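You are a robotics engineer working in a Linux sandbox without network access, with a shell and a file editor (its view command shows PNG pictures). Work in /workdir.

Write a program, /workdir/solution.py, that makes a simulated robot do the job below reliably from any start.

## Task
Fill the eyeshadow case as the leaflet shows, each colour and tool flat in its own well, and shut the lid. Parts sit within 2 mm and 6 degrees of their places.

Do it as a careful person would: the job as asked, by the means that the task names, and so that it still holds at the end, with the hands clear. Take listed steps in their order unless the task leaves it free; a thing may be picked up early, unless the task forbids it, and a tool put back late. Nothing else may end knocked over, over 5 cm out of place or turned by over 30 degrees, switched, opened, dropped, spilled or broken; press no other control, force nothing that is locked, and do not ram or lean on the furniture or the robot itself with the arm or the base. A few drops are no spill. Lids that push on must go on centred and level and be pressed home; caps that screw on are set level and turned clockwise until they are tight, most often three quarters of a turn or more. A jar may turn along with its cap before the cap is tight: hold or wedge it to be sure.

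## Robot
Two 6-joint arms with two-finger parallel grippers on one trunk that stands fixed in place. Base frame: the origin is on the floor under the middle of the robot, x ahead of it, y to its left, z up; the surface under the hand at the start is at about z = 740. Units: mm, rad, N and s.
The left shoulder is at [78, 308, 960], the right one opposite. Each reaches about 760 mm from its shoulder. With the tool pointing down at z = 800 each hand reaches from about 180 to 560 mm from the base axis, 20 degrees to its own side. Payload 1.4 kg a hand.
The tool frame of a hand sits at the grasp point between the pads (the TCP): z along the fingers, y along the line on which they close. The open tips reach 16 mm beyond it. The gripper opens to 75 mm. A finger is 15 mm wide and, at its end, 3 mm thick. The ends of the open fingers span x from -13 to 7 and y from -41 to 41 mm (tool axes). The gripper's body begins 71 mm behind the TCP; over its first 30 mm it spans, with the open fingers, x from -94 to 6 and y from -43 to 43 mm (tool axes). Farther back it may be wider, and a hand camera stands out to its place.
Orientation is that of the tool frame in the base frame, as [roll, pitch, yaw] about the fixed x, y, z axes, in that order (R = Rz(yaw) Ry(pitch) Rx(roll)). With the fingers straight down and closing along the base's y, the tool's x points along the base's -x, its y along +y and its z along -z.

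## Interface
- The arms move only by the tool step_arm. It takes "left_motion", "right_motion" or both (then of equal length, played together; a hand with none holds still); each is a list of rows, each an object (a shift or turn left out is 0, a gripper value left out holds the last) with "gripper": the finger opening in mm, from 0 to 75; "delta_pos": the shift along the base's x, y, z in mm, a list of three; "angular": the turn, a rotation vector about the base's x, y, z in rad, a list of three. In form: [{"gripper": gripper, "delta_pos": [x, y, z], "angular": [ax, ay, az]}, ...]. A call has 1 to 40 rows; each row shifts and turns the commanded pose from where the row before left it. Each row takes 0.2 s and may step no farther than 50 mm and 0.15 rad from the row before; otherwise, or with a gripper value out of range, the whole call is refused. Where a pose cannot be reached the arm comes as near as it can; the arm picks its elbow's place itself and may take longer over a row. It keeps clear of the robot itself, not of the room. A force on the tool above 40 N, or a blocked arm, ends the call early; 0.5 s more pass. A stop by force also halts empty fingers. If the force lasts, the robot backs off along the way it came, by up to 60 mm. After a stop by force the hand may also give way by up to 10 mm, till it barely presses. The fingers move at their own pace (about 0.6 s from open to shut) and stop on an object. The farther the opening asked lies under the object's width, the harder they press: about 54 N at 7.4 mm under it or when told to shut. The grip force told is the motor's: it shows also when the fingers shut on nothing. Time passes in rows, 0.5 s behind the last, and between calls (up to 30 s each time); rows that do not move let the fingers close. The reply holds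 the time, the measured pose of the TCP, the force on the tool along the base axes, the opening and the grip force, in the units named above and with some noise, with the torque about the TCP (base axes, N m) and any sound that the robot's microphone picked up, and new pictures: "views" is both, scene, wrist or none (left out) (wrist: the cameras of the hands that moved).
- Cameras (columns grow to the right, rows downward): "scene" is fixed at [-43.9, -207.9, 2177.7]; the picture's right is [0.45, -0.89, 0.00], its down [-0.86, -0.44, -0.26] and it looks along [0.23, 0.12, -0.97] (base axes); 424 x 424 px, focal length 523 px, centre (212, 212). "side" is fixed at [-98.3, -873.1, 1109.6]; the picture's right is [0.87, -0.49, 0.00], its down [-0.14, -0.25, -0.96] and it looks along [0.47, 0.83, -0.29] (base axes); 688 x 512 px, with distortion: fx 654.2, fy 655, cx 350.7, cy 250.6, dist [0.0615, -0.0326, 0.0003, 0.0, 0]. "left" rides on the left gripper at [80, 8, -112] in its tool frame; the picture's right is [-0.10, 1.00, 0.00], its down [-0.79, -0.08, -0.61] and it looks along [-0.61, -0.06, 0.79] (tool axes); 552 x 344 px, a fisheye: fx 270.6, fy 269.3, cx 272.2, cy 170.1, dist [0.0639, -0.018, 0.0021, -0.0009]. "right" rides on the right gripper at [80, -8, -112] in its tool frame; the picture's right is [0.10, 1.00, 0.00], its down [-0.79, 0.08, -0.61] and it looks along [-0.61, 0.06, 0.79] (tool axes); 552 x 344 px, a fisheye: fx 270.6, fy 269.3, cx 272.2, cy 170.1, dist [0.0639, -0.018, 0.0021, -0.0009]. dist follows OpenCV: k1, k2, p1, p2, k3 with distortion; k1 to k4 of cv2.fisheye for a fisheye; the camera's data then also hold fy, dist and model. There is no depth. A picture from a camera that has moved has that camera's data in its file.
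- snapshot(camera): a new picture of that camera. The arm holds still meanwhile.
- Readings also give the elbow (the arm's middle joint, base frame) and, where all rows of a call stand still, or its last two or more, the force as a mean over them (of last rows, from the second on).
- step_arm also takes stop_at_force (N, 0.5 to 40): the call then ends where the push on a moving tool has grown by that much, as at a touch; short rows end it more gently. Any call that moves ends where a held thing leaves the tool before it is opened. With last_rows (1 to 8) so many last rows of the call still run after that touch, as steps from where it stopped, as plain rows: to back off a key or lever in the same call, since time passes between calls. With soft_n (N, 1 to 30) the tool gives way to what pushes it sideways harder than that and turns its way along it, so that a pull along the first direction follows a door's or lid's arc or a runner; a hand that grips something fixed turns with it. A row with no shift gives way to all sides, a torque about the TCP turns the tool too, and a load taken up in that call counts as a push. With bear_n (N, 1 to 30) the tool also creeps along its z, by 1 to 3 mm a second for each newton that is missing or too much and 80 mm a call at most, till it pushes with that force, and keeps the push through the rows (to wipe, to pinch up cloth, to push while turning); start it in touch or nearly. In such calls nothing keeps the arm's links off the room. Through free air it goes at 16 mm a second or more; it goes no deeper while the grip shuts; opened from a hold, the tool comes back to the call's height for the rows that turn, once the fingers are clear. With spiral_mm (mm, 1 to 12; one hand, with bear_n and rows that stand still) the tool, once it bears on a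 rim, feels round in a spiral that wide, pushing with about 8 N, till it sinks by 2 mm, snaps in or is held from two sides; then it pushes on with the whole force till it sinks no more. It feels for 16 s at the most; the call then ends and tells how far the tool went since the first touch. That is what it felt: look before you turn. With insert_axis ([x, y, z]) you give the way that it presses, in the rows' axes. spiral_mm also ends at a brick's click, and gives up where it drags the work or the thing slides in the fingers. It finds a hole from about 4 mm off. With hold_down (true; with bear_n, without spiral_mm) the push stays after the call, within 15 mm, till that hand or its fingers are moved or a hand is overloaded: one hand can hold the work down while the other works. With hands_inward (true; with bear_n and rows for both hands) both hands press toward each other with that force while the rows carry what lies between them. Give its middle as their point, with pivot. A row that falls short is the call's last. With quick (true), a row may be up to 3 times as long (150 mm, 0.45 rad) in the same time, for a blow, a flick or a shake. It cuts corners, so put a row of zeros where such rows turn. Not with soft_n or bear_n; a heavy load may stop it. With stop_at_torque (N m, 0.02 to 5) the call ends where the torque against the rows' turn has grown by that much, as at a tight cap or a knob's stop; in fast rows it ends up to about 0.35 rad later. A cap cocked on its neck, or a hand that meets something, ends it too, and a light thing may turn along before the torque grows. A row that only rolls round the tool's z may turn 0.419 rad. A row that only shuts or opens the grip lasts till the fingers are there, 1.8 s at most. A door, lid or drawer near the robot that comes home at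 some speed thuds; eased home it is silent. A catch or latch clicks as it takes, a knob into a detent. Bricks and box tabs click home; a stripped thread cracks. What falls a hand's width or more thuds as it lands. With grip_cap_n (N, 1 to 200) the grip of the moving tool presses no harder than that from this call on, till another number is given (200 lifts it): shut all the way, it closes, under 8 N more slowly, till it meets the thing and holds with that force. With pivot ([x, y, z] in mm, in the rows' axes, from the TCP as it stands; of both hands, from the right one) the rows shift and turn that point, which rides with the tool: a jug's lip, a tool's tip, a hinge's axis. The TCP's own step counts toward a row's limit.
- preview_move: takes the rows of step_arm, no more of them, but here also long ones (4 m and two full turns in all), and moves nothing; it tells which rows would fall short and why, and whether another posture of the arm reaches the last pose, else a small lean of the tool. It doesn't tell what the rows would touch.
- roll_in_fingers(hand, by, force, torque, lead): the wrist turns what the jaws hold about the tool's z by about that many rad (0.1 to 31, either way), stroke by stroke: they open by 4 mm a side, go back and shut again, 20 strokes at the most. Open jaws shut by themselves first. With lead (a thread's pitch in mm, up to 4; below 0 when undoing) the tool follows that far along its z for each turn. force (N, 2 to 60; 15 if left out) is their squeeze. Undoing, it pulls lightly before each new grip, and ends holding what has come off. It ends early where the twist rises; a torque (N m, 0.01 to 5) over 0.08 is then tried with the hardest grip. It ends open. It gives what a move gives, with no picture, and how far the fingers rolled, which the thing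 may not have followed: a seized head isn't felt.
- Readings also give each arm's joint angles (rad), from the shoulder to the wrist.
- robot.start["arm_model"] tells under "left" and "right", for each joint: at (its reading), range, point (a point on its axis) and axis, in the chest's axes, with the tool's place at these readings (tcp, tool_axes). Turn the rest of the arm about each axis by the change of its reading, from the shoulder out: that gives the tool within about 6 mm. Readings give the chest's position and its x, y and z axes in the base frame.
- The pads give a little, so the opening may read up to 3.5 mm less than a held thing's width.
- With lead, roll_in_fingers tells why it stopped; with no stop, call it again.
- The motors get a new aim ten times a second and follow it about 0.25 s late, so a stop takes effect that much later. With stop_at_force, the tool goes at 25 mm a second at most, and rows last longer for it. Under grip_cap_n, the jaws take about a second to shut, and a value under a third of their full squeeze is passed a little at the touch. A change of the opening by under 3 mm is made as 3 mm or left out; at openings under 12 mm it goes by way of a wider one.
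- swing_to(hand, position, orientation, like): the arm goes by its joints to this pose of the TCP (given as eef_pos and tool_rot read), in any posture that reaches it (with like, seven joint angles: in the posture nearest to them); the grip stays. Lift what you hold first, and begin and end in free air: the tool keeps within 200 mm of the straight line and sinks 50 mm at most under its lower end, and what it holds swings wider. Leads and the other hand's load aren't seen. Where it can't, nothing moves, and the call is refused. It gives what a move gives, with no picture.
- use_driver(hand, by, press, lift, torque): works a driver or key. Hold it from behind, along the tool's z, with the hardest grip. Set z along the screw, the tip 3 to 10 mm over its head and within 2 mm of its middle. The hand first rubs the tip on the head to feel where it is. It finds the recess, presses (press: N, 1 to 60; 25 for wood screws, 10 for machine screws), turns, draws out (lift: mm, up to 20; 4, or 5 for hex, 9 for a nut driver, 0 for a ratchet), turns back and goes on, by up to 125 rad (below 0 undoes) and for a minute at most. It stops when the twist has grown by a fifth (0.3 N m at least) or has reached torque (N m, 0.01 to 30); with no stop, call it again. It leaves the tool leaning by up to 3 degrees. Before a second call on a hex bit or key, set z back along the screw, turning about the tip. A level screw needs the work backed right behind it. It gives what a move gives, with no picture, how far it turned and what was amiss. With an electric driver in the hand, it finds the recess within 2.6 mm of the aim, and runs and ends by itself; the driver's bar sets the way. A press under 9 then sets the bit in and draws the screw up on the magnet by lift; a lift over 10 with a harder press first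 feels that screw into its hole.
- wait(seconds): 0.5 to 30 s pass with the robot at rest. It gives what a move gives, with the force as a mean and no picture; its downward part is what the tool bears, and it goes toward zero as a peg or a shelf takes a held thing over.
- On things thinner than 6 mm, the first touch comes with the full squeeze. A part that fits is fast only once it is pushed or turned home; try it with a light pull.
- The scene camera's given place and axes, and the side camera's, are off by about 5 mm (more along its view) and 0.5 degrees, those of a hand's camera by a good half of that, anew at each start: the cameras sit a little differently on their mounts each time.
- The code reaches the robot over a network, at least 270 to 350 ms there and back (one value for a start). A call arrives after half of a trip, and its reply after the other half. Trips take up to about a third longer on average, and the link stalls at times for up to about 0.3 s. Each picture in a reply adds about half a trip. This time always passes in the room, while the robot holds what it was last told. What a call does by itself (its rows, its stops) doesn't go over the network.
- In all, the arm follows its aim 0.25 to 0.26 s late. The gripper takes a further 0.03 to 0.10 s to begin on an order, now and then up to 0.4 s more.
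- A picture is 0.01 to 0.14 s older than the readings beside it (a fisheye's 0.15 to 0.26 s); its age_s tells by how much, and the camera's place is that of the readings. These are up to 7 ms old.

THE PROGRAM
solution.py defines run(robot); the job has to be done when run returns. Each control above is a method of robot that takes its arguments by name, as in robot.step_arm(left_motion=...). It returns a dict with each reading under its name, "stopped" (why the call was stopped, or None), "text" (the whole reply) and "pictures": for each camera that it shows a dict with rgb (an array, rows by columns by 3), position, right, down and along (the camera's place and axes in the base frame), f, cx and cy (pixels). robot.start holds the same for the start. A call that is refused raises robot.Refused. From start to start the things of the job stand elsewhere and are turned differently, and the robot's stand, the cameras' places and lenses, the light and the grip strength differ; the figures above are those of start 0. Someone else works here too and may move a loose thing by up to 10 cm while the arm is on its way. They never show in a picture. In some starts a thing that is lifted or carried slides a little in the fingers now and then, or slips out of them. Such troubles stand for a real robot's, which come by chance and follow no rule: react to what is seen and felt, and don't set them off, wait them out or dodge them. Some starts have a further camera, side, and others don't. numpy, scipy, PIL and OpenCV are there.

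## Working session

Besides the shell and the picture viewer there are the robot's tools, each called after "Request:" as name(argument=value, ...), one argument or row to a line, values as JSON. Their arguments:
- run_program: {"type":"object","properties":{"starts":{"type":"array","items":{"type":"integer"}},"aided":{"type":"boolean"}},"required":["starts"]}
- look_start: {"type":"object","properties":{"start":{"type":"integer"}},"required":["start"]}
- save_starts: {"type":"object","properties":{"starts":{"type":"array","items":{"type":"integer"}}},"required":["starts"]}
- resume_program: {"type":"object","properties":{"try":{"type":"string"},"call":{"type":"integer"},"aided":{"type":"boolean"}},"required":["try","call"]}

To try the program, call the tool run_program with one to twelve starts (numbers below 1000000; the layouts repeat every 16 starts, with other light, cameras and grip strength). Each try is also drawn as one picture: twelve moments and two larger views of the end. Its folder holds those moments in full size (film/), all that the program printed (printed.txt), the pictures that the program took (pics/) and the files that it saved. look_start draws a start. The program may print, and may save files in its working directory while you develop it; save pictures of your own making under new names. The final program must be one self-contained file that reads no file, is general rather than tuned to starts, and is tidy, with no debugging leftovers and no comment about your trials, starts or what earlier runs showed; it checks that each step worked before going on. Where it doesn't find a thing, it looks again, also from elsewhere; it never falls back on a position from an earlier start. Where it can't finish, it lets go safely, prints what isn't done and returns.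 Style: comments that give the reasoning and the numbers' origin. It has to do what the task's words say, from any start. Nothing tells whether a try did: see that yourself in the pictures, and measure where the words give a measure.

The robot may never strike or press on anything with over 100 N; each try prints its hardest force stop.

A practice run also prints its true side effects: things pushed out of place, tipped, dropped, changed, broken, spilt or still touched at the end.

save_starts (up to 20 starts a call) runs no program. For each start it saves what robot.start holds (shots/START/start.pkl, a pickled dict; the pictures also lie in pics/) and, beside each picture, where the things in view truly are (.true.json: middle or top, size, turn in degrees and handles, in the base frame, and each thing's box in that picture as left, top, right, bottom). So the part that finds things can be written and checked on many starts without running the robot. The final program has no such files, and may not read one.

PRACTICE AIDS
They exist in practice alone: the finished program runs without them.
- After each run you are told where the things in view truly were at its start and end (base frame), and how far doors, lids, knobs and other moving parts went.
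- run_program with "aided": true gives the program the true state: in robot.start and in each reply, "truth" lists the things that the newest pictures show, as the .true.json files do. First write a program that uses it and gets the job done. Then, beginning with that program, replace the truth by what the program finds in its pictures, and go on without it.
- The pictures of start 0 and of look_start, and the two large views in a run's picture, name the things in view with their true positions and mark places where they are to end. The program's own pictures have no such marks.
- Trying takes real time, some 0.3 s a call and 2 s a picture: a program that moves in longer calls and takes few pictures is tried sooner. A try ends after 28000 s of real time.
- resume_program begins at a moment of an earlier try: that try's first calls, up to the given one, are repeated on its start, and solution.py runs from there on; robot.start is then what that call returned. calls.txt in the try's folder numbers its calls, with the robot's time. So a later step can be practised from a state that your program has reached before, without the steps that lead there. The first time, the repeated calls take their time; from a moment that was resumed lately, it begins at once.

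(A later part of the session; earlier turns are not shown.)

```bash
cd /workdir && ls && wc -l dev/p*.py
```

```text
dev
dev_010
dev_013
dev_016
dev_018
dev_019
dev_024
pics
runs
shots
solution.py
start0
tr.py
v
   237 dev/p1_core.py
   208 dev/p2_model.py
   257 dev/p3_arm.py
   332 dev/p4_pans.py
    71 dev/p5_room.py
   196 dev/p6_move.py
   293 dev/p7_plan.py
   276 dev/p8_find.py
   449 dev/p9_job.py
    21 dev/prof.py
  2340 total
```

```bash
cd /workdir && cat dev/p9_job.py
```

```text
# ---------------------------------------------------------------- the job

SQUEEZE = 6.0  # mm under a thing's width: some 35 N
OVERSHOOT = 1.3  # mm by which the readings run on when the fingertips press on the ground
# The leaflet's steps: tools and deep pans, then round pans. Of these, the two that look like bare metal go first.
ORDER = sorted(WELL, key=lambda name: (SHAPE[name].round, name not in NEUTRAL))


class Job(Finder):
    def __init__(self, robot):
        super().__init__(robot)
        self.held, self.missed = None, []

    def spots(self, fit):
        return resting_places(self.room, self.arms, case.seat(fit.name)[0] if fit.name in WELL else fit.p, fit)

    def worn(self, arm, p, R):
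        """A cost for a pose that has been tried in vain."""
        return 2.0 * sum(a is arm and np.linalg.norm(at - p) < 12 and np.linalg.norm(axes - R) < 0.4 for a, at, axes in self.missed)

    def plan(self, fit, detour):
        """The best grip's cost, that grip, and whether it leads to the well or, costing `detour`, to the board.

        A detour of 0 means that the thing is only to be set aside.
        """
        spots = self.spots(fit)
        best = (np.inf, None, False)
        for arm in self.arms:
            after = {}
            for grip in sorted(grips(self.room, arm, fit), key=lambda g: g.cost):
                cost = grip.cost + 0.7 * (arm is not self.busy) + self.worn(arm, grip.p, grip.R)
                if cost > best[0]:
                    continue
                # A thing goes straight to its well only if its pose in the fingers can be measured.
                known = detour and grounded(fit) and fit.name in WELL and grip.in_sight(0.05)
                if grip.kind not in after:
                    ways = entries(self.room, grip, fit.name) if known else []
                    after[grip.kind] = (ways[0].cost if ways else np.inf, True)
                    if after[grip.kind][0] > detour and cost + detour < best[0]:
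                        aside = lay_downs(self.room, grip, spots, landings(fit))
                        after[grip.kind] = min(after[grip.kind], (aside[0][0] + detour if aside else np.inf, False))
                if cost + after[grip.kind][0] < best[0]:
                    best = (cost + after[grip.kind][0], grip, after[grip.kind][1])
        LOG('plan', fit.name, best[0], best[1] and (best[1].arm.name, best[1].kind, best[1].cost), best[2]) #DEV
        return best

    def hindrance(self, fit, detour, cost):
        """The loose thing that is most in the way, if a plan on a bare board would cost much less than this."""
        others, self.room.loose = self.room.loose, []
        least, grip, direct = self.plan(fit, detour)
        ways = entries(self.room, grip, fit.name)[:1] if direct else []
        self.room.loose = others
        if grip is None or least > cost - 3.5:
            return None
        hand = np.concatenate([finger_points(grip.width + fit.shape.slack), body_points(grip.width)])
        X = np.concatenate([p + hand @ R.T for p, R in [(grip.p, grip.R)] + [grip.tool(*way.pose()) for way in ways]])
        gaps = [(f.shape.distance(X, f.p, f.R).min(), f) for f in others if np.linalg.norm(f.p - fit.p) > 14]
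        gap, other = min(gaps, key=lambda pair: pair[0], default=(np.inf, None))
        return other if gap < 5 else None

    def clear_away(self, other):
        """Set aside a thing that is in the way, or find from near that it was only a gleam. False if it stays."""
        LOG('hindrance', other.name, other.p, other.doubt) #DEV
        fit = self.inspect([other])
        if fit is None or fit.doubt > 4:
            self.forget((fit or other).p)
            return True
        cost, grip, _ = self.plan(fit, 0)
        if cost > 12 or not self.take(grip, fit, False):
            return False
        self.put_down(fit, fit.name)
        return True

    def shove(self, fit):
        """Push a thing that lies too far off toward the robot. False if there is no way to."""
        for arm in self.arms:
            arm.errors = arm.learnt.copy()
        for _ in range(3):
            ways = [(cost + self.worn(arm, p, R), arm, p, end, R) for arm in self.arms for cost, p, end, R in shoves(self.room, arm, fit)]
            cost, arm, p, end, R = min(ways, key=lambda way: way[0], default=(np.inf,) * 5)
            if cost == np.inf:
                return False
            LOG('shove', cost, fit.p, p, end, R[:, 2], R[:, 1], arm.joints(p, R)[1]) #DEV
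            if not self.travel(arm, p + 24 * UP, R, 0):
                continue
            # At full stretch the arm is up to a centimetre off, and may turn out to be short. The picture tells.
            now = follow(self.look(arm), fit.shape, fit.p, fit.R, (18, 10, 6, 3.5, 2.5), np.array([8, 8, 0.1, 1, 1, 5]), support=0.58)
            LOG('shove sight', now and (now.p - fit.p, now.grow, now.support)) #DEV
            if now:
                arm.shift(now.p - fit.p)
            if arm.effort(p, R) < np.inf:
                break
        self.missed.append((arm, p, R))
        if self.settle(arm, p, R, beyond=5.0) is not None:
            # The height scatters as much there; an aim that is so much too low presses with only 1 N.
            self.track(arm, [(at - 11 * UP, R) for at in np.linspace(p, end, 6)], 4)
        LOG('shoved', arm.pose()[0] - end) #DEV
        self.glide(arm, arm.pose()[0] - 8 * unit(end - p) + 28 * UP, R)
        return True

    def sight(self, view, grip, fit):
        """Correct a thing's pose by a picture from the gripping hand, which shares its errors. False if it is gone."""
        (at, axes), shape = grip.found, grip.shape
        if not shape.tool and unit(view.p - at) @ axes[:, 2] < STEEP + 0.03 or not view.shows(view.pixel(at), 12):
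            LOG('blind') #DEV
            return True
        # The outline's size tells the height less well than the ground does.
        spread = np.array([5, 5, 0.1, 1, 1, 5]) if fit.flat else np.array([4, 4, 0.7, 3, 3, 3])
        now = follow(view, shape, at, axes, (10, 6, 3.5, 2.5), spread, support=0.58)
        if now is None or not may_be(now, fit.name) and now.doubt < 3:
            LOG('gone', now and now.name) #DEV
            return False
        turned = turn_of(now.R @ axes.T)
        LOG('sight', at, now.p - at, np.degrees(turned), now.support, now.grow) #DEV
        grip.found = now.p, turn(turned * UP * (not shape.round) if fit.flat else turned) @ axes
        return True

    def reach_round(self, grip, fit, view, touch, deep):
        """Lower the open fingers round a thing, seen in this view, till it is well between their pads.

        Away from the case the arm knows its height only within 5 mm, so it may first `touch` the ground.
        A thing that is not yet meant for its well is held best if the fingers stay that `deep`.
        """
        arm, bias = grip.arm, np.zeros(3)

        def goal(low):
            p, R = grip.tool(*grip.found)
            return p - low * tip_height(p, R, arm.width) * UP, R

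        for attempt in range(5):
            low = touch or deep
            p, R = goal(low)
            miss = self.settle(arm, p + bias, R, beyond=7.0 if touch else 3.0 * deep)
            if miss is None:
                return False
            bias -= 0.5 * (miss + bias) * [1, 1, not low]
            if miss[2] > 8 and attempt:
                return False
            if touch:
                # If it stops that much too early, a finger stands on something.
                touch = miss[2] > 5 + 2 * attempt
                LOG('touch', miss) #DEV
                if not touch:
                    # A wrong height has also shifted what the camera saw aslant.
                    arm.errors[2] += miss[2] + OVERSHOOT
                    arm.place(view)
                    self.sight(view, grip, fit)
                if (not self.sight(self.look(arm), grip, fit) or attempt) and touch:
                    return False
            p, R = goal(deep)
            miss = (arm.pose()[0] - p) @ turn(UP * np.arctan2(-R[0, 1], R[1, 1])) + UP * OVERSHOOT * deep
            LOG('round it', miss) #DEV
            if not touch and (np.abs(miss) < [2.5 - 0.5 * deep, 4, 1.2 if grounded(fit) and not deep else 2]).all() and low == deep:
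                return True
        return (np.abs(miss) < [3.5, 4.5, 2]).all()

    def take(self, grip, fit, direct):
        """Close the fingers on a thing and lift it. False if it has moved away, or is not held."""
        arm, shape, (at, axes) = grip.arm, grip.shape, grip.found
        arm.errors = arm.learnt.copy()
        self.missed.append((arm, grip.p, grip.R))
        back = unit(UP - grip.R[:, 2]) * max(24, shape.hull(at, axes)[:, 2].max() - (grip.p + TIP * grip.R[:, 2])[2] + 14)
        # On a slanting hand the camera hangs low, and has to be raised to see a pan's face.
        eye = grip.p + back + grip.R @ arm.mount()[0]
        lift = next((h * UP for h in range(0, 81, 20) if shape.tool or unit(eye + h * UP - at) @ axes[:, 2] > STEEP + 0.12), 0 * UP)
        if not self.travel(arm, grip.p + back + lift, grip.R, grip.width + shape.slack):
            return False
        view = self.look(arm)
        on_case = case.distance(fit.p) < 0 and self.trim(arm, view)
        if not self.sight(view, grip, fit):
            self.note(view, fit.p, 130)
            return False
        if lift.any():
            self.glide(arm, grip.tool(*grip.found)[0] + back, grip.R)
        touch = grounded(fit) and not on_case
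        if not self.reach_round(grip, fit, view, touch, touch and not direct):
            self.glide(arm, grip.p + back, grip.R)
            return False
        self.grip(arm, grip.width - SQUEEZE)
        LOG('closed', arm.width, arm.squeeze) #DEV
        self.held = grip
        if self.holding():
            grip.hold(*grip.found, *arm.pose())
            self.feel(self.look(arm), np.array([3, 3, 0.2, 5, 5, 2]))
            self.glide(arm, arm.pose()[0] + back, grip.R)
        if not self.holding():
            LOG('NOT HELD', arm.width) #DEV
            self.let_go(shape.slack, back)
            return False
        self.forget(fit.p)
        self.carried.add(fit.name)
        return True

    def holding(self):
        """The pads give, so that the opening reads up to 3.5 mm under the width; empty, they shut by SQUEEZE."""
        return bool(self.held) and -4.2 < self.held.arm.width - self.held.width < 2.5 and self.held.arm.squeeze > 4

    def let_go(self, slack, away):
        arm = self.held.arm
        p, R = arm.pose()
        self.grip(arm, self.held.width + slack)
        self.held = None
        self.glide(arm, p + away, R)

    def feel(self, view, spread):
        """Measure how the thing sits in the fingers. The pads centre it and square it to themselves."""
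        grip, shape = self.held, self.held.shape
        normal = unit(grip.axes[:, 2] * [1, 0, 1])
        long = unit(np.cross(np.cross(normal, grip.axes[:, 0]), normal))
        if not shape.round:
            long = np.array([0, np.sign(long[1]), 0]) if abs(long[1]) > 0.7 else unit(long * [1, 0, 1])
        p, R = grip.arm.pose()
        at, axes = p + R @ (grip.at * [1, 0, 1]), R @ np.c_[long, np.cross(normal, long), normal]
        grip.hold(at, axes, p, R)
        fit = grip.in_sight() and follow(view, shape, at, axes, (10, 6, 3.5, 2.5), spread, support=0.58)
        if fit:
            grip.hold(fit.p, fit.R, p, R)
            LOG('held', grip.at, grip.axes[:, 2], 'moved', fit.p - at, np.degrees(turn_of(fit.R @ axes.T)), 'grow', fit.grow, fit.support) #DEV
        else: #DEV
            LOG('not felt', fit) #DEV

    def slide_in(self, entry, name):
        """Dip the held thing into its well and draw it to the wall. False if it does not get there."""
        grip, arm, bias, beyond = self.held, self.held.arm, np.zeros(3), 2.0

        def off():
            """From where it should end: the least and the most way onward to the walls, aside and up."""
            # A picture tells depth least well; what seems to be under the well's floor is nearer to the camera.
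            (at, axes), eye = grip.thing(), arm.camera(arm.q)[0]
            sunk = max(0, WELL_Z - grip.shape.hull(at, axes)[:, 2].min())
            d = (at + sunk * (eye - at) / (eye - at)[2] - entry.pose()[0]) @ case.R
            LOG('   off', entry.walls @ d, d @ np.cross(UP, entry.ahead), d[2], 'sunk', sunk, np.degrees(turn_of(grip.thing()[1] @ entry.pose()[1].T)), 'tips', tip_height(*arm.pose(), grip.width)) #DEV
            return (entry.walls @ d).min(), (entry.walls @ d).max(), abs(d @ np.cross(UP, entry.ahead)), d[2]

        drawn = 0
        for _ in range(5):
            p, R = grip.tool(*entry.pose(SHORT))
            miss = self.settle(arm, p + bias, R, beyond)
            if miss is None or not self.holding():
                return False
            bias -= 0.5 * (miss + bias) * [1, 1, 0]
            least, most, aside, up = off()
            if least < -8.5 or most > 0.5 or aside > 2.5 or up > 2.2:
                beyond = min(beyond + 0.7 * max(up, 0), 7)
                continue
            # Under load the links give, so that the readings run ahead: a picture has to tell how far it has come.
            for pull in (2.5, 3.5, 4.5):
                (at, axes), before = grip.thing(), least
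                self.drag(arm, at - HEIGHT * axes[:, 2], (entry.pose(-1.5)[0] - at) * [1, 1, 0], 1.2, pull)
                off() #DEV
                view = self.look(arm)
                if not self.holding():
                    return False
                if self.trim(arm, view, name):
                    self.feel(view, np.array([1, 1, 0.5, 4, 4, 2]))
                least, most, aside, up = off()
                # It is at the wall, or so near and so firmly stopped that the rest is the picture's error.
                if least > -0.3 or least > -2 and least < before + 0.4 and pull > 3:
                    break
            drawn += 1
            if least > -1 - 1.5 * drawn and most < 2 + drawn and aside < 2 + 0.5 * drawn:
                return True
        return False

    def insert(self, name):
        """Carry the held thing to its well and leave it there. False if it is lost or does not go in."""
        grip, arm = self.held, self.held.arm
        for _ in range(3):
            ways = entries(self.room, grip, name)
            if not ways:
                return False
            p, R = grip.tool(*ways[0].pose(SHORT))
            if not self.travel(arm, p + 17 * UP, R) and self.holding():
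                continue
            view = self.holding() and self.look(arm)
            if not self.holding():
                return False
            if not self.trim(arm, view, name):
                self.find_case(arm)
                continue
            # What slides in the fingers slides mostly down.
            self.feel(view, np.array([0.7, 0.7, 2, 5, 5, 2]))
            ways[0].suit(grip)
            LOG('entry', name, ways[0].cost, ways[0].headroom, ways[0].ahead, np.degrees(np.arccos(ways[0].axes[2, 2]))) #DEV
            if self.slide_in(ways[0], name):
                self.let_go(10, 26 * UP)
                return True
            if not self.holding():
                return False
        return False

    def put_down(self, fit, name):
        """Set the held thing on a free spot of the board, face up if the hand can turn that far."""
        grip, arm = self.held, self.held.arm
        self.glide(arm, arm.pose()[0] + UP * max(0, 32 - arm.pose()[0][2]), arm.pose()[1])
        fit.flat = False
        ways = lay_downs(self.room, grip, self.spots(fit), landings(fit), most=80)
        if not ways:
            raise Stuck(f"there is no room to set the {fit.name} down")
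        _, at, axes = ways[0]
        p, R = grip.tool(at, axes)
        LOG('put down', at, axes[:, 2], ways[0][0]) #DEV
        self.travel(arm, p + 24 * UP, R)
        if self.holding():
            self.settle(arm, p, R, beyond=4.0)
            self.expect(fit, name, *grip.thing())
        self.let_go(12, 34 * unit(UP - arm.pose()[1][:, 2]))

    def release(self):
        """Set down what is held right where the hand is."""
        if self.held:
            p, R = self.held.arm.pose()
            X = np.concatenate([p + finger_points(self.held.width) @ R.T, self.held.shape.hull(*self.held.thing())])
            self.settle(self.held.arm, p - UP * (X[:, 2] - ground(X)).min(), R, beyond=2.0)
            self.let_go(12, 34 * UP)

    def fill(self, name):
        last, detour = np.array([60, 240 if SHAPE[name].round else -260, BOARD_Z]), 6.0
        for _ in range(10):
            fit = self.find(name, last)
            last = fit.p
            # What looks like metal while it leans may well be the white or the grey: laid flat, it will show.
            if name in NEUTRAL and 0.26 < fit.tilt < 1.3:
                fit.name = name
            LOG('found', fit.name, fit.p, fit.R[:, 2], fit.floor, fit.flat, fit.doubt) #DEV
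            if np.linalg.norm(fit.p - case.seat(name)[0]) < 3 and self.sits(self.busy, fit.sights[-1].view, name):
                return
            cost, grip, direct = self.plan(fit, detour)
            for _ in range(4):
                other = cost > 4.5 and self.hindrance(fit, detour, cost)
                if not other or not self.clear_away(other):
                    break
                cost, grip, direct = self.plan(fit, detour)
            if (grip is None or grip.cost > 3) and fit.flat and self.shove(fit):
                continue
            if grip is None:
                raise Stuck(f"no hand can take the {name}")
            if not self.take(grip, fit, direct):
                continue
            if direct and self.insert(name):
                if self.sits(grip.arm, self.look(grip.arm), name):
                    return
                LOG('NOT SEATED', name) #DEV
                last = case.seat(name)[0]
                continue
            if self.holding():
                detour += 6 * grounded(fit)
                self.put_down(fit, name)
            else:
                LOG('LOST', grip.arm.pose()[0], grip.arm.width) #DEV
                self.let_go(grip.shape.slack, 20 * UP)
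            last = grip.arm.pose()[0] * [1, 1, 0]
            self.note(self.look(grip.arm), last, 60)
        raise Stuck(f"the {name} does not go into its well")

    def check(self):
        """Look once more at each well that counts as filled: later work may have disturbed it."""
        view = None
        for name in sorted(self.room.filled, key=lambda name: WELL[name][1]):
            seat = case.seat(name)[0]
            if view is None or np.linalg.norm(view.p - seat) > 215 or not seated(self.trim(self.busy, view, name), name):
                view = self.look_at(self.nearer_arm(seat), seat, 160, opening=75)
            self.room.filled.remove(name)
            if not self.sits(self.busy, view, name):
                LOG('CHECK FAILED', name) #DEV

    def raise_lid(self, arm):
        """Take the lid between open fingers at its side and swing it till it leans forward, where its hinge holds it."""
        out, way = case.R[:, 1] * arm.side, sweep(arm)[1]
        p, R = way[0]
        if self.travel(arm, p - 45 * R[:, 2] + 20 * out, R, STRADDLE) and self.glide(arm, p, R):
            LOG('straddles', arm.pose()[0] - p, self.reply[arm.name + '_contact_force']) #DEV
            if globals().get('LIDPICS'): self.look(arm) #DEV
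            self.send(arm, arm.paced([arm.nearest(*pose) for pose in way[1:]], 12), still=2, learn=0)
        LOG('swept', arm.pose()[0] - way[-1][0], self.reply[arm.name + '_contact_force']) #DEV
        # The rubber pad would drag lid and case along, so it first backs off the lid.
        p, R = arm.pose()
        self.glide(arm, p + 22 * case.R[:, 0], R, 8)
        LOG('backed', arm.pose()[0] - p, self.reply[arm.name + '_contact_force']) #DEV
        if globals().get('LIDPICS'): self.look(arm) #DEV
        self.glide(arm, p + 22 * case.R[:, 0] + 50 * out + 15 * UP, R, 10)

    def press_lid(self, arm):
        """Follow the lid down with shut fingers and press it home. They come down where no pan or tool is under it."""
        def over(angle, lift=0.0):
            # While the lid is high, a slanting hand only clears its edge if the tips are near that edge.
            radial = (135 + 12 * np.sin(angle)) * np.array([-np.cos(angle), 0, np.sin(angle)])
            tip = case.pose(HINGE + radial + [0, 42.3 * arm.side, lift], SEATED)[0]
            poses = [tool_axes(arm.bearing(tip), rad(pitch)) for pitch in range(65, -1, -5)]
            return min(((tip - TIP * R[:, 2], R) for R in poses), key=lambda pose: arm.effort(*pose))

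        arm.opening, behind = 0.0, rad(104)
        p, R = over(behind, 55)
        self.send(arm, arm.paced([arm.nearest(np.r_[arm.pose()[0][:2], p[2]], R), arm.nearest(p, R), arm.nearest(*over(behind))], 35), still=1)
        self.send(arm, arm.paced([arm.nearest(*over(angle)) for angle in np.linspace(behind, rad(8), 12)[1:]], 10), still=1, learn=0)
        # The arm gives 2.5 mm for each newton, so this presses with some 12 N.
        p, R = over(0.0)
        self.send(arm, arm.paced([arm.nearest(p - 25 * UP, R)], 5), still=2, learn=0)
        height = (arm.pose()[0] + TIP * arm.pose()[1][:, 2])[2]
        LOG('pressed', height, self.clicked, self.reply[arm.name + '_contact_force']) #DEV
        self.glide(arm, p + 45 * UP, R)
        return height

    def shut(self):
        """True once the lid has clicked home, or bears the fingertips at its shut height of 10 mm."""
        self.clicked = False
        for arm in sorted(self.arms, key=lambda arm: sweep(arm)[0]) * 2:
            arm.errors = arm.learnt.copy()
            if not self.trim(arm, self.look_at(arm, case.pose([0, 60 * arm.side, 0], SEATED)[0], 200, opening=60)):
                self.find_case(arm)
            self.raise_lid(arm)
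            if 7.5 < self.press_lid(arm) < 13 or self.clicked:
                self.room.lid_open = False
                return True
        return False

    def do(self):
        self.set_up()
        for _ in range(3):
            for name in ORDER:
                try:
                    if name not in self.room.filled:
                        self.fill(name)
                        LOG('DONE', name) #DEV
                except Stuck as why:
                    print(why)
                    LOG('FAILED', name, why) #DEV
                    self.release()
            self.check()
            if len(self.room.filled) == len(WELL):
                break
        else:
            raise Stuck("the lid stays open, since these are not in their wells: " + ", ".join(n for n in WELL if n not in self.room.filled))
        if not self.shut():
            raise Stuck("the lid is not shut")


def run(robot):
    job = Job(robot)
    try:
        job.do()
        print("The case is filled and shut.")
    except (Stuck, robot.Refused) as why:
        print("Not done:", why)
        job.release()
    if job.busy:
        job.park(job.busy)
```

```bash
cd /workdir && cat dev/p7_plan.py
```

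```text
# ---------------------------------------------------------------- choosing grips and places

STEEP = 0.45  # a pan's face is measured only if the cosine of the view on it is over this


def axes_from(y, z):
    return np.c_[np.cross(y, z), y, z]


class Grip:
    """A tool pose (p, R) that takes a thing at the pose `found`, and the thing's width and pose in the fingers."""

    def __init__(self, arm, shape, found, p, R, width, cost, kind):
        self.arm, self.shape, self.found, self.p, self.R = arm, shape, found, p, R
        self.width, self.cost, self.kind = width, cost, kind
        self.hold(*found, p, R)

    def hold(self, at, axes, p, R):
        self.at, self.axes = (at - p) @ R, R.T @ axes

    def tool(self, at, axes):
        """The tool's pose when the thing has this one."""
        R = axes @ self.axes.T
        return at - R @ self.at, R

    def in_sight(self, margin=0.0):
        """Whether the hand's camera can measure the thing in the fingers."""
        return self.shape.tool or unit(self.arm.mount()[0] - self.at) @ self.axes[:, 2] > STEEP + margin

    def thing(self):
        """The thing's pose now."""
        p, R = self.arm.pose()
        return p + R @ self.at, R @ self.axes


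def grounded(fit):
    """Whether a thing lies about level on firm ground, so that the fingertips can feel for its height."""
    return fit.tilt < 0.26 and fit.floor <= 0


def bite(fit, at, normal, R, width):
    """Where the tool, turned so, gets the most of a thing's side between its pads: the place, and a cost."""
    middle = at - normal * HEIGHT / 2
    down = unit(-UP + R[2, 1] * R[:, 1])
    points = np.concatenate([finger_points(width), finger_points(width + fit.shape.slack)]) @ R.T
    starts = middle - R @ [1, 0, TIP] + np.arange(-7, 7.1)[:, None] * np.cross(down, R[:, 1])
    X = starts[:, None] + points
    if grounded(fit):
        gap, limit = 0.5, ((X - at) @ normal + HEIGHT - fit.shape.bare).min(1) / -(down @ normal)
    else:
        gap, limit = 2, 2 if fit.flat else 4
    deepest = np.minimum((X[..., 2] - ground(X, 2) - gap).min(1) / -down[2], limit)
    places = starts + deepest[:, None] * down
    x, _, z = np.moveaxis((middle + np.arange(-4, 4.1)[:, None] * normal - places[:, None]) @ R, -1, 0)
    # How far points up the thing's side lie within the pad, whose rear edge slants by 48 degrees.
    depth = np.minimum.reduce([TIP - z, 6.2 - x, 0.74 * (x + 4.3) + 0.67 * (TIP - z)])
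    held = np.clip(0.4 + depth / 3, 0, 1).sum(1) - 0.01 * np.abs(x[:, 4] - 1)
    if fit.shape.tool and fit.floor != WELL_Z:
        held -= 2 * np.maximum(2.3 - depth[:, 4], 0)
    best = held.argmax()
    # The arm may be off by 5 mm and more, enough to put a finger on an edge of the board or the case.
    X = places[best] + points
    edgy = sum(((X[:, 2] - ground(X, grow) < -1) & (ground(X, grow) > ground(X, 2))).any() for grow in (4, 6, 8, 10)) * grounded(fit)
    return places[best], np.inf if held[best] < 1.8 else 0.4 * max(0, 7 - 1.5 * grounded(fit) - held[best]) ** 2 + edgy


def grips(room, arm, fit):
    """All ways for an arm to take a thing by two opposite sides."""
    shape = fit.shape
    if shape.tool:
        # A round handle can be taken with any lean about its axis.
        frames = [fit.R @ turn([lean, 0, 0]) for lean in rad([0, 9, -9, 17, -17, 24, -24, 30, -30, 36, -36])]
        sides = [(axes, way * axes[:, 1], HEIGHT, way) for axes in frames for way in (-1, 1)]
        pitches = [0, 12, 24, 35, -12, -24]
    else:
        spin = arm.bearing(fit.p) - np.arctan2(fit.R[1, 0], fit.R[0, 0]) if shape.round and fit.flat else 0.0
        count = 24 if shape.round else 4
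        sides = [(fit.R, fit.R @ heading(spin + 2 * np.pi * k / count), 2 * shape.half[k % 2], 0 if shape.round else k)
                 for k in range(count)]
        pitches = [0, 7, 14, 21, 27, 33, 38, 43, 47, 50, -10, -20, -30, -38] if fit.tilt < 0.26 else np.arange(-140, 141, 10)
    for axes, y, width, kind in sides:
        at = fit.p + (axes[:, 2] - fit.R[:, 2]) * HEIGHT / 2
        for pitch in pitches:
            R = axes_from(y, turn(-y * rad(pitch)) @ -axes[:, 2])
            if R[2, 2] > -0.5 or abs(y[2]) > 0.6 or arm.effort(at - R[:, 2] * TIP - 8 * heading(arm.bearing(at)), R) == np.inf:
                continue
            p, cost = bite(fit, at, axes[:, 2], R, width)
            cost += arm.effort(p, R)
            if cost < np.inf:
                cost += room.crowding(p, R, width + shape.slack, fit.p, low=True)
            if cost < np.inf:
                yield Grip(arm, shape, (at, axes), p, R, width, cost, (kind, pitch))


def lowest(shape, at, axes, z):
    """The place `at`, raised or lowered till the thing's lowest point is at height z."""
    return at + UP * (z - shape.hull(at, axes)[:, 2].min())


class Entry:
    """A way into a well, which leaves a thing only 0.9 mm of play: less than the arm's scatter.

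    So the thing comes down tilted by `slope` and some mm short, where its low edge cannot miss the well, and is
    then drawn `ahead` till that edge meets the wall. Let go there, it drops in. All is relative to the case.
    """

    def __init__(self, grip, name, level, slope, walls):
        self.axes, self.walls, self.ahead = turn(np.cross(UP, slope)) @ level, np.array(walls), unit(sum(walls))
        self.at = lowest(grip.shape, WELL[name] + HEIGHT * self.axes[:, 2], self.axes, 0.0)
        self.suit(grip)
        # The pads' rubber does not slide on the case, so the fingertips should stay clear of it.
        self.cost = 0.6 * max(0, 5.2 - self.headroom) ** 2 + 4 * np.linalg.norm(slope) if self.headroom > 2 else np.inf

    def suit(self, grip):
        """The edge dips till the fingertips meet the case, or the thing's underside the rim."""
        p, R = grip.tool(self.at, self.axes)
        self.headroom = (p + finger_points(grip.width) @ R.T)[:, 2].min()
        self.dip = min(self.headroom, 3.5)

    def pose(self, short=0.0):
        return case.pose(self.at - short * self.ahead - self.dip * UP, self.axes)


SHORT = 4.2


def entries(room, grip, name):
    """Ways to bring a held thing into its well, best first."""
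    shape, arm, seat, found = grip.shape, grip.arm, case.seat(name)[0], []
    closing = grip.axes[1]
    if shape.round:
        spins = arm.bearing(seat) - np.arctan2(case.R[1, 0], case.R[0, 0]) + rad([0, -20, 20, -45, 45, -70, 70, -90, 90])
        ways = [(turn(UP * (spin + np.pi / 2 - np.arctan2(closing[1], closing[0]))), [rad(a) * heading(spin) * way for a in (13, 16, 19)],
                 [heading(spin) * way]) for spin in spins for way in (-1, 1)]
    elif shape.tool:
        ways = [(SEATED, [-rad(a) * SEATED[:, 0] for a in (7, 9, 11, 13, 15)], [-SEATED[:, 0]])]
    else:
        # A corner goes first. The drop from finger to finger is the smaller one, as it lowers a fingertip.
        drops = [np.where(np.abs(closing[:2]) > 0.7, 3.0, drop) / (2 * shape.half) for drop in (4.5, 6.0, 7.5)]
        ways = [(level, [level[:, :2] @ (drop * (a, b)) for drop in drops], [a * level[:, 0], b * level[:, 1]])
                for level in (SEATED, SEATED.T) for a in (-1, 1) for b in (-1, 1)]
    for level, slopes, walls in ways:
        entry = min((Entry(grip, name, level, slope, walls) for slope in slopes), key=lambda e: e.cost)
        entry.cost += arm.effort(*grip.tool(*entry.pose())) if entry.cost < np.inf else 0
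        found.append(entry)
    best = np.inf
    for entry in sorted(found, key=lambda e: e.cost):
        entry.cost += np.inf if entry.cost >= best else max(
            room.crowding(*grip.tool(*entry.pose(short)), grip.width + slack, seat, low=True) for short, slack in ((SHORT, 0), (0, 10)))
        best = min(best, entry.cost)
    return sorted((e for e in found if e.cost < np.inf), key=lambda e: e.cost)


def resting_places(room, arms, goal, fit):
    """Free spots on the board for a thing, and their cost by how well one arm reaches both them and the goal."""
    x, y = np.meshgrid(np.arange(-82, 171, 21.0), np.arange(-315, 316, 21.0))
    X = np.stack([x.ravel(), y.ravel(), np.full(x.size, BOARD_Z + HEIGHT)], 1)
    size = fit.shape.half[0] if fit.shape.round else np.linalg.norm(fit.shape.half)
    gap = np.minimum.reduce([room.gap(X, fit.p), case.distance(X), 10 - outside(X, *BOARD)]) - size
    far = np.min([np.maximum(np.linalg.norm((X - a.base())[:, :2], axis=1), np.linalg.norm((goal - a.base())[:2])) for a in arms], 0)
    cost = (np.maximum(far - 470, 0) / 70) ** 2 + np.linalg.norm(X - fit.p, axis=1) / 300 + 3 * np.maximum(0, 1 - gap / 35) ** 2
    return X[gap > 12], cost[gap > 12]


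def landings(fit):
    """The tilts of a thing's seen side at which it may be let go, each with a cost.

    Up to 45 degrees it falls flat. A pan that lies face down cannot be turned that far in one go, since the hand
    only swings through some 90 degrees over the board; it is first stood on its rim, where it has 18 degrees' grace.
    So is, at need, a pan that stands where the hand has no room to lean.
    """
    back = fit.name == "metal"
    flat = [(180 * back + tilt, (tilt / 20) ** 2) for tilt in ([0] if fit.flat and not back else [0, 15, -15, 30, -30, 45, -45])]
    extra = 5 if back and fit.tilt < 1.3 else 14
    upright = [(way * tilt, extra + ((tilt - 90) / 7) ** 2) for way in (-1, 1) for tilt in (80, 85, 90)]
    return flat + upright * int(back or fit.tilt > 0.9)


def lay_downs(room, grip, spots, tilts, most=4):
    """Ways to set a held thing down on the board with one of these tilts, best first: (cost, its place, its axes).

    Of the free spots the best four are tried, or up to `most` if those won't do.
    """
    arm, shape, found = grip.arm, grip.shape, []
    places, costs = spots
    reach = np.linalg.norm((places - arm.base())[:, :2], axis=1)
    normal = grip.axes[:, 2]
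    for tilt, extra in tilts:
        # The thing's normal lies in the plane of the pads; the tool's pitch sets its tilt.
        pitch = wrap(np.arctan2(-normal[0], -normal[2]) + rad(tilt))
        if not rad(-48) < pitch < rad(54):
            continue
        middle = 380 + 160 * np.sin(pitch)
        for tried, k in enumerate(np.argsort(costs + (np.maximum(np.abs(reach - middle) - 100, 0) / 50) ** 2)[:most]):
            if tried >= 4 and any(f[0] < np.inf for f in found):
                break
            for yaw in arm.bearing(places[k]) + rad([0, -45, 45, -90, 90]):
                axes = tool_axes(yaw, pitch) @ grip.axes
                at = lowest(shape, places[k], axes, BOARD_Z)
                p, R = grip.tool(at, axes)
                drop = max(0, BOARD_Z + 0.5 - (p + finger_points(grip.width) @ R.T)[:, 2].min())
                cost = costs[k] + 0.5 * arm.effort(p, R) + 0.3 * drop + extra
                if cost < min(f[0] for f in found + [(np.inf,)]):
                    found.append((cost + room.crowding(p + drop * UP, R, grip.width + 12, at, low=True), at + drop * UP, axes))
    return sorted((f for f in found if f[0] < np.inf), key=lambda f: f[0])


def shoves(room, arm, fit):
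    """Ways to push a flat thing that lies too far off for a grip: (cost, the tool's places at both ends, its axes).

    A push is worth as much as it eases the grip. The farthest things can only be pushed aslant, from their side.
    """
    size, lengths = np.linalg.norm(fit.shape.corners, axis=1).max(), np.arange(0, 81, 5.0)
    # The edges of the shut fingers over their last 30 mm.
    edges = np.array([[x, side * (2.8 + 0.155 * up), TIP - up] for up in range(30) for x in (6.2, -4.3 - 0.74 * up) for side in (-1, 1)])

    def free(start, way):
        """The lengths by which it can slide from there."""
        X = start + lengths[1:, None] * way
        # What it nearly touches already may stay that near; fingers need room beside it in the end.
        clear = (ground(X, size) <= fit.floor) & (ground(X) >= fit.floor) & (X[:, 0] > min(fit.p[0] - 1, BOARD[0, 0]))
        clear &= room.gap(X, fit.p) > min(size + 6, room.gap(fit.p[None], fit.p)[0] - 1)
        return lengths[:np.argmin(np.r_[clear, False]) + 1]

    def trouble(shift):
        """The best grip's cost there. If there is none, how far off it is, and less if a next push can draw it in."""
        moved, others = copy.copy(fit), copy.copy(room)
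        moved.p, others.loose = fit.p + shift, [f for f in room.loose if np.linalg.norm(f.p - fit.p) > 14]
        remote = np.linalg.norm((moved.p - arm.base())[:2]) - 0.7 * free(moved.p, -heading(arm.bearing(moved.p)))[-1]
        return min([grip.cost for grip in grips(others, arm, moved)] + [14]) + max(0, remote - 600) / 10

    bearing, now = arm.bearing(fit.p), trouble(np.zeros(3))
    for way in map(heading, bearing + np.pi + rad([0, -22, 22, -45, 45, -60, 60, -72, 72, -82, 82, -90, 90])):
        aside, starts = np.cross(UP, way), []
        for pitch in rad([20, 30, 38, 44, 48, 51, 53, 55, 57, 58.5]):
            # A flat face of the fingers, their front or a back, stands square to the push.
            z = tool_axes(bearing, pitch)[:, 2]
            face = unit(way - UP * (way @ z) / z[2])
            for R in (axes_from(y, z) for y in (face, -face, np.cross(z, face))):
                # Of that face only the strip below the thing's top can push. Its middle has to meet the thing, or
                # rather a point nearer to the hand, lest the thing get away round the tips.
                X = edges @ R.T
                X = X[X[:, 2] < X[:, 2].min() + HEIGHT]
                strip = (X @ aside)[X @ way > (X @ way).max() - 1.5]
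                # If the reach is short, a face that overhangs may come down on the thing's far edge, and may ride over it.
                for gap in (6, 1, -4, -9) if face[2] < -0.7 else (6,):
                    p = fit.p - way * (size + gap + (X @ way).max()) - aside * ((strip.min() + strip.max()) / 2 - 2 * z @ aside)
                    p[2] = fit.floor - X[:, 2].min()
                    cost = arm.effort(p, R) + 0.2 * max(0, 16 - np.ptp(strip)) + 0.25 * (6 - gap)
                    starts += [(cost, p, R, gap)] * int(cost < np.inf and tip_height(p, R, 0) > -0.5)
        gains = [(trouble(length * way) - now + 0.015 * length, length) for length in free(fit.p, way)[:1:-2] if starts]
        for gain, length in sorted(gains)[:2]:
            for cost, p, R, gap in starts if gain < -1 else ():
                # The rubbing finger ends some 5 mm behind its aim.
                end = p + (length + gap + 5) * way
                if tip_height(end, R, 0) > -0.5:
                    crowding = max(room.crowding(at, R, 0, fit.p, low=True) for at in np.linspace(p, end, 4))
                    yield gain + cost + crowding + 0.3 * arm.effort(end, R), p, end, R


def tip_height(p, R, width):
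    """How far the fingers are from the ground under them."""
    X = p + finger_points(width) @ R.T
    return (X[:, 2] - ground(X)).min()


STRADDLE = 60.0  # the opening round the lid's side, which is 8 mm deep with its skirt


def straddle(arm, angle, radius, ahead):
    """A tool pose with a finger on either face of the lid, coming in over the lid's side edge.

    The fingers point inward, `ahead`, and the more down the lower the lid is, so that the hand stays off the board.
    They roll only three quarters as far as the lid turns, which keeps the wrist within its range.
    """
    share = angle / LID_OPEN
    z = unit([ahead + 0.2 * share, -arm.side, 0.55 * share - 0.95])
    rolled = np.pi / 2 + 0.75 * (angle - np.pi / 2)
    across_lid = arm.side * np.array([np.sin(rolled), 0, np.cos(rolled)])
    R = axes_from(unit(np.cross(np.cross(z, across_lid), z)), z)
    # Both tips are 18 mm or more inside the edge, and the lid's plane runs midway between the fingers' ends.
    inset = 18 + abs(R[1, 1]) * STRADDLE / 2
    p = HINGE + radius * np.array([-np.cos(angle), 0, np.sin(angle)]) + [0, arm.side * (CASE[1] - inset / 2), 0]
    return case.pose(p + z * (inset / 2 / abs(z[1]) - TIP), R)


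def sweep(arm):
    """The cost and the poses of a swing of the lid till it leans forward. A far lid is taken nearer to its hinge."""
    ways = [[straddle(arm, angle, radius, ahead) for angle in np.linspace(LID_OPEN, rad(end), 11)]
            for radius, ahead, end in ((120, 0.4, 54), (120, 0.7, 52), (105, 0.7, 48))]
    return min(((max(arm.effort(*pose) for pose in way) + 0.1 * k, way) for k, way in enumerate(ways)), key=lambda pair: pair[0])
```

```bash
cd /workdir && ls runs | tail -12; cat runs/030_start74/log.txt | cut -c1-260 | tail -60
```

```text
029_start10
029_start106
029_start13
029_start2
029_start58
029_start74
030_start10
030_start106
030_start13
030_start2
030_start58
030_start74
22 54 calibrated left 0.89 [ 12.3  -21.51  -1.78  -1.41   0.87  -0.89  -6.98  -1.68   7.99  -0.02  -0.56  -0.03   0.38  -1.54   0.13   0.34  -0.34  -0.05]
22 54 note ((blue -32 226 1 0 1.7) (green 18 236 1 0 1.8) (teal 69 207 1 0 1.8) (brown -39 355 -5 33 2.3) (white 120 209 6 97 3.6) (metal 48 594 4 37 3.9))
22 54 note ((blue -31 225 1 0 1.8) (teal 70 207 1 0 1.6) (green 19 236 1 0 1.7) (grey 126 207 1 0 3.2) (champagne -163 -118 10 82 4.6))
22 54 note ((champagne -201 -27 -3 16 4.2))
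22 54 note ()
22 54 note ((teal 71 206 1 0 1.5) (green 19 235 2 0 2.5) (grey 127 205 1 0 2.9))
24 76 note ((yellow 198 198 1 0 2.1) (purple 253 314 -11 0 1.7) (grey 127 209 1 0 2.7))
26 83 note ((teal 67 208 1 0 2.8) (white -140 223 -11 0 2.7) (blue -33 226 1 0 2.2) (green 17 236 1 0 1.8) (red 39 353 -4 36 3.1) (brown -40 355 -5 32 2.5) (pink -127 301 -6 90 3.1) (grey 124 208 1 0 4.1) (black -92 -30 24 38 4.9))
28 91 note ((rose -101 -270 1 0 2.9) (blue -32 225 1 0 1.7) (teal 70 206 1 0 1.9) (green 19 235 1 0 2.0) (grey 126 206 1 0 3.4) (champagne 218 150 3 5 5.0) (metal 38 344 -5 34 4.7))
31 100 note ((purple 252 316 -11 0 2.2))
31 100 found purple [252.16 316.43 -10.61] [-0. -0.  1.] -19.60 True 2.21
31 100 plan purple inf None False
31 100 plan purple inf None False
31 100 shove -1.13 [252.16 316.43 -10.61] [254.33 292.61  -5.61] [238.26 382.18  -5.61] [ 0.83 -0.11 -0.54] [0.53 0.44 0.72] 2.58
33 113 shove sight ([ 7.09 -1.33 -0.  ] -0.76 0.83)
33 113 shove 7.07 [252.16 316.43 -10.61] [244.66 291.52  -7.07] [251.63 342.04  -7.07] [ 0.79 -0.11 -0.6 ] [ 0.6  -0.08  0.8 ] 5.58
35 122 not still [ 2.65 -0.69  5.28]
36 124 shove sight ([-1.81 -0.45 -0.  ] -0.33 0.77)
37 127   settle [-0.15 -0.46 -0.57] [-1.27 -2.48  3.34 -1.47 -2.62 -1.84] [  2.  21. -16.   2.   6.   5.] [ 0.  1. -1.  0.  0.  0.]
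38 132 shoved [ 5.11 -0.99  2.73]
41 141 note ((purple 254 354 -11 0 1.6))
43 148 note ((purple 258 352 -11 0 2.2))
45 155 note ((purple 255 354 -11 0 1.5))
45 155 found purple [254.85 354.03 -10.56] [-0. -0.  1.] -19.60 True 1.54
45 155 plan purple inf None False
45 155 plan purple inf None False
45 155 shove -2.12 [254.85 354.03 -10.56] [271.93 354.27  -7.24] [199.63 390.78  -7.24] [ 0.85 -0.07 -0.52] [-0.49  0.25 -0.83] 2.41
47 172 not still [-0.51 -0.03 -1.19]
48 173 shove sight ([ 3.24 -3.41 -0.01] -0.76 0.75)
48 173 shove -1.38 [254.85 354.03 -10.56] [267.48 356.47  -7.24] [199.79 391.02  -7.24] [ 0.85 -0.07 -0.52] [-0.49  0.25 -0.83] 3.36
51 186 shove sight ([-1.2  -0.18 -0.01] -0.64 0.96)
52 190   settle [ 2.05 -0.89  0.45] [ -1.08 -14.61  21.8    5.06   1.41  -4.58] [  3.  22. -18.  24.  10.   2.] [ 0.  1. -1.  0.  0.  0.]
54 202 shoved [ 7.19 -1.8   2.12]
57 214 note ((purple 207 383 -11 0 2.0))
59 220 note ((purple 206 386 -11 0 1.8))
61 227 note ((purple 206 382 -11 0 1.5))
61 227 found purple [206.27 382.28 -10.55] [-0. -0.  1.] -19.60 True 1.51
61 227 plan purple 20.02 (left (0 47) 2.28) False
61 227 plan purple 20.02 (left (0 47) 2.28) False
64 235 sight [206.27 382.28 -10.55] [-2.14  2.36 -0.  ] [ 0.01 -0.11  0.  ] 0.98 -0.30
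66 243   settle [ 4.18 -0.54 -0.29] [-2.18 -8.07  2.53 26.38 -5.77 -2.23] [ 2. 19. -6. -3.  5.  5.] [ 0.  1. -0. -1.  0.  0.]
66 243 touch [ 4.15 -0.73 -0.29]
66 243 sight [204.13 384.64 -10.55] [-1.49  0.11 -0.  ] [ 0.01 -0.09  0.  ] 0.98 -0.42
67 244 blind
67 244 round it [ 5.68 -0.57 -0.  ]
68 247   settle [ 0.68 -1.37  0.48] [-2.76 -1.42  4.3  -1.49 -3.02 -2.62] [  3.  18.  -7. -21.   9.   5.] [ 0.  1. -0. -1.  0.  0.]
68 247 round it [-1.41 -1.11  1.78]
69 249 closed 20.90 0.00
69 249 NOT HELD 20.90
73 256 note ((purple 271 383 -11 0 2.2))
75 261 note ()
77 265 note ()
79 270 note ()
81 278 note ((white -120 352 -6 95 2.2) (red 41 355 -5 35 3.8) (purple 274 383 -11 0 2.8))
83 287 note ((purple 274 384 -11 0 1.8))
83 287 found purple [273.54 383.6  -10.59] [-0. -0.  1.] -19.60 True 1.78
83 287 plan purple inf None False
83 287 plan purple inf None False
83 287 FAILED purple no hand can take the purple
83 287 END cpu 78.66
```

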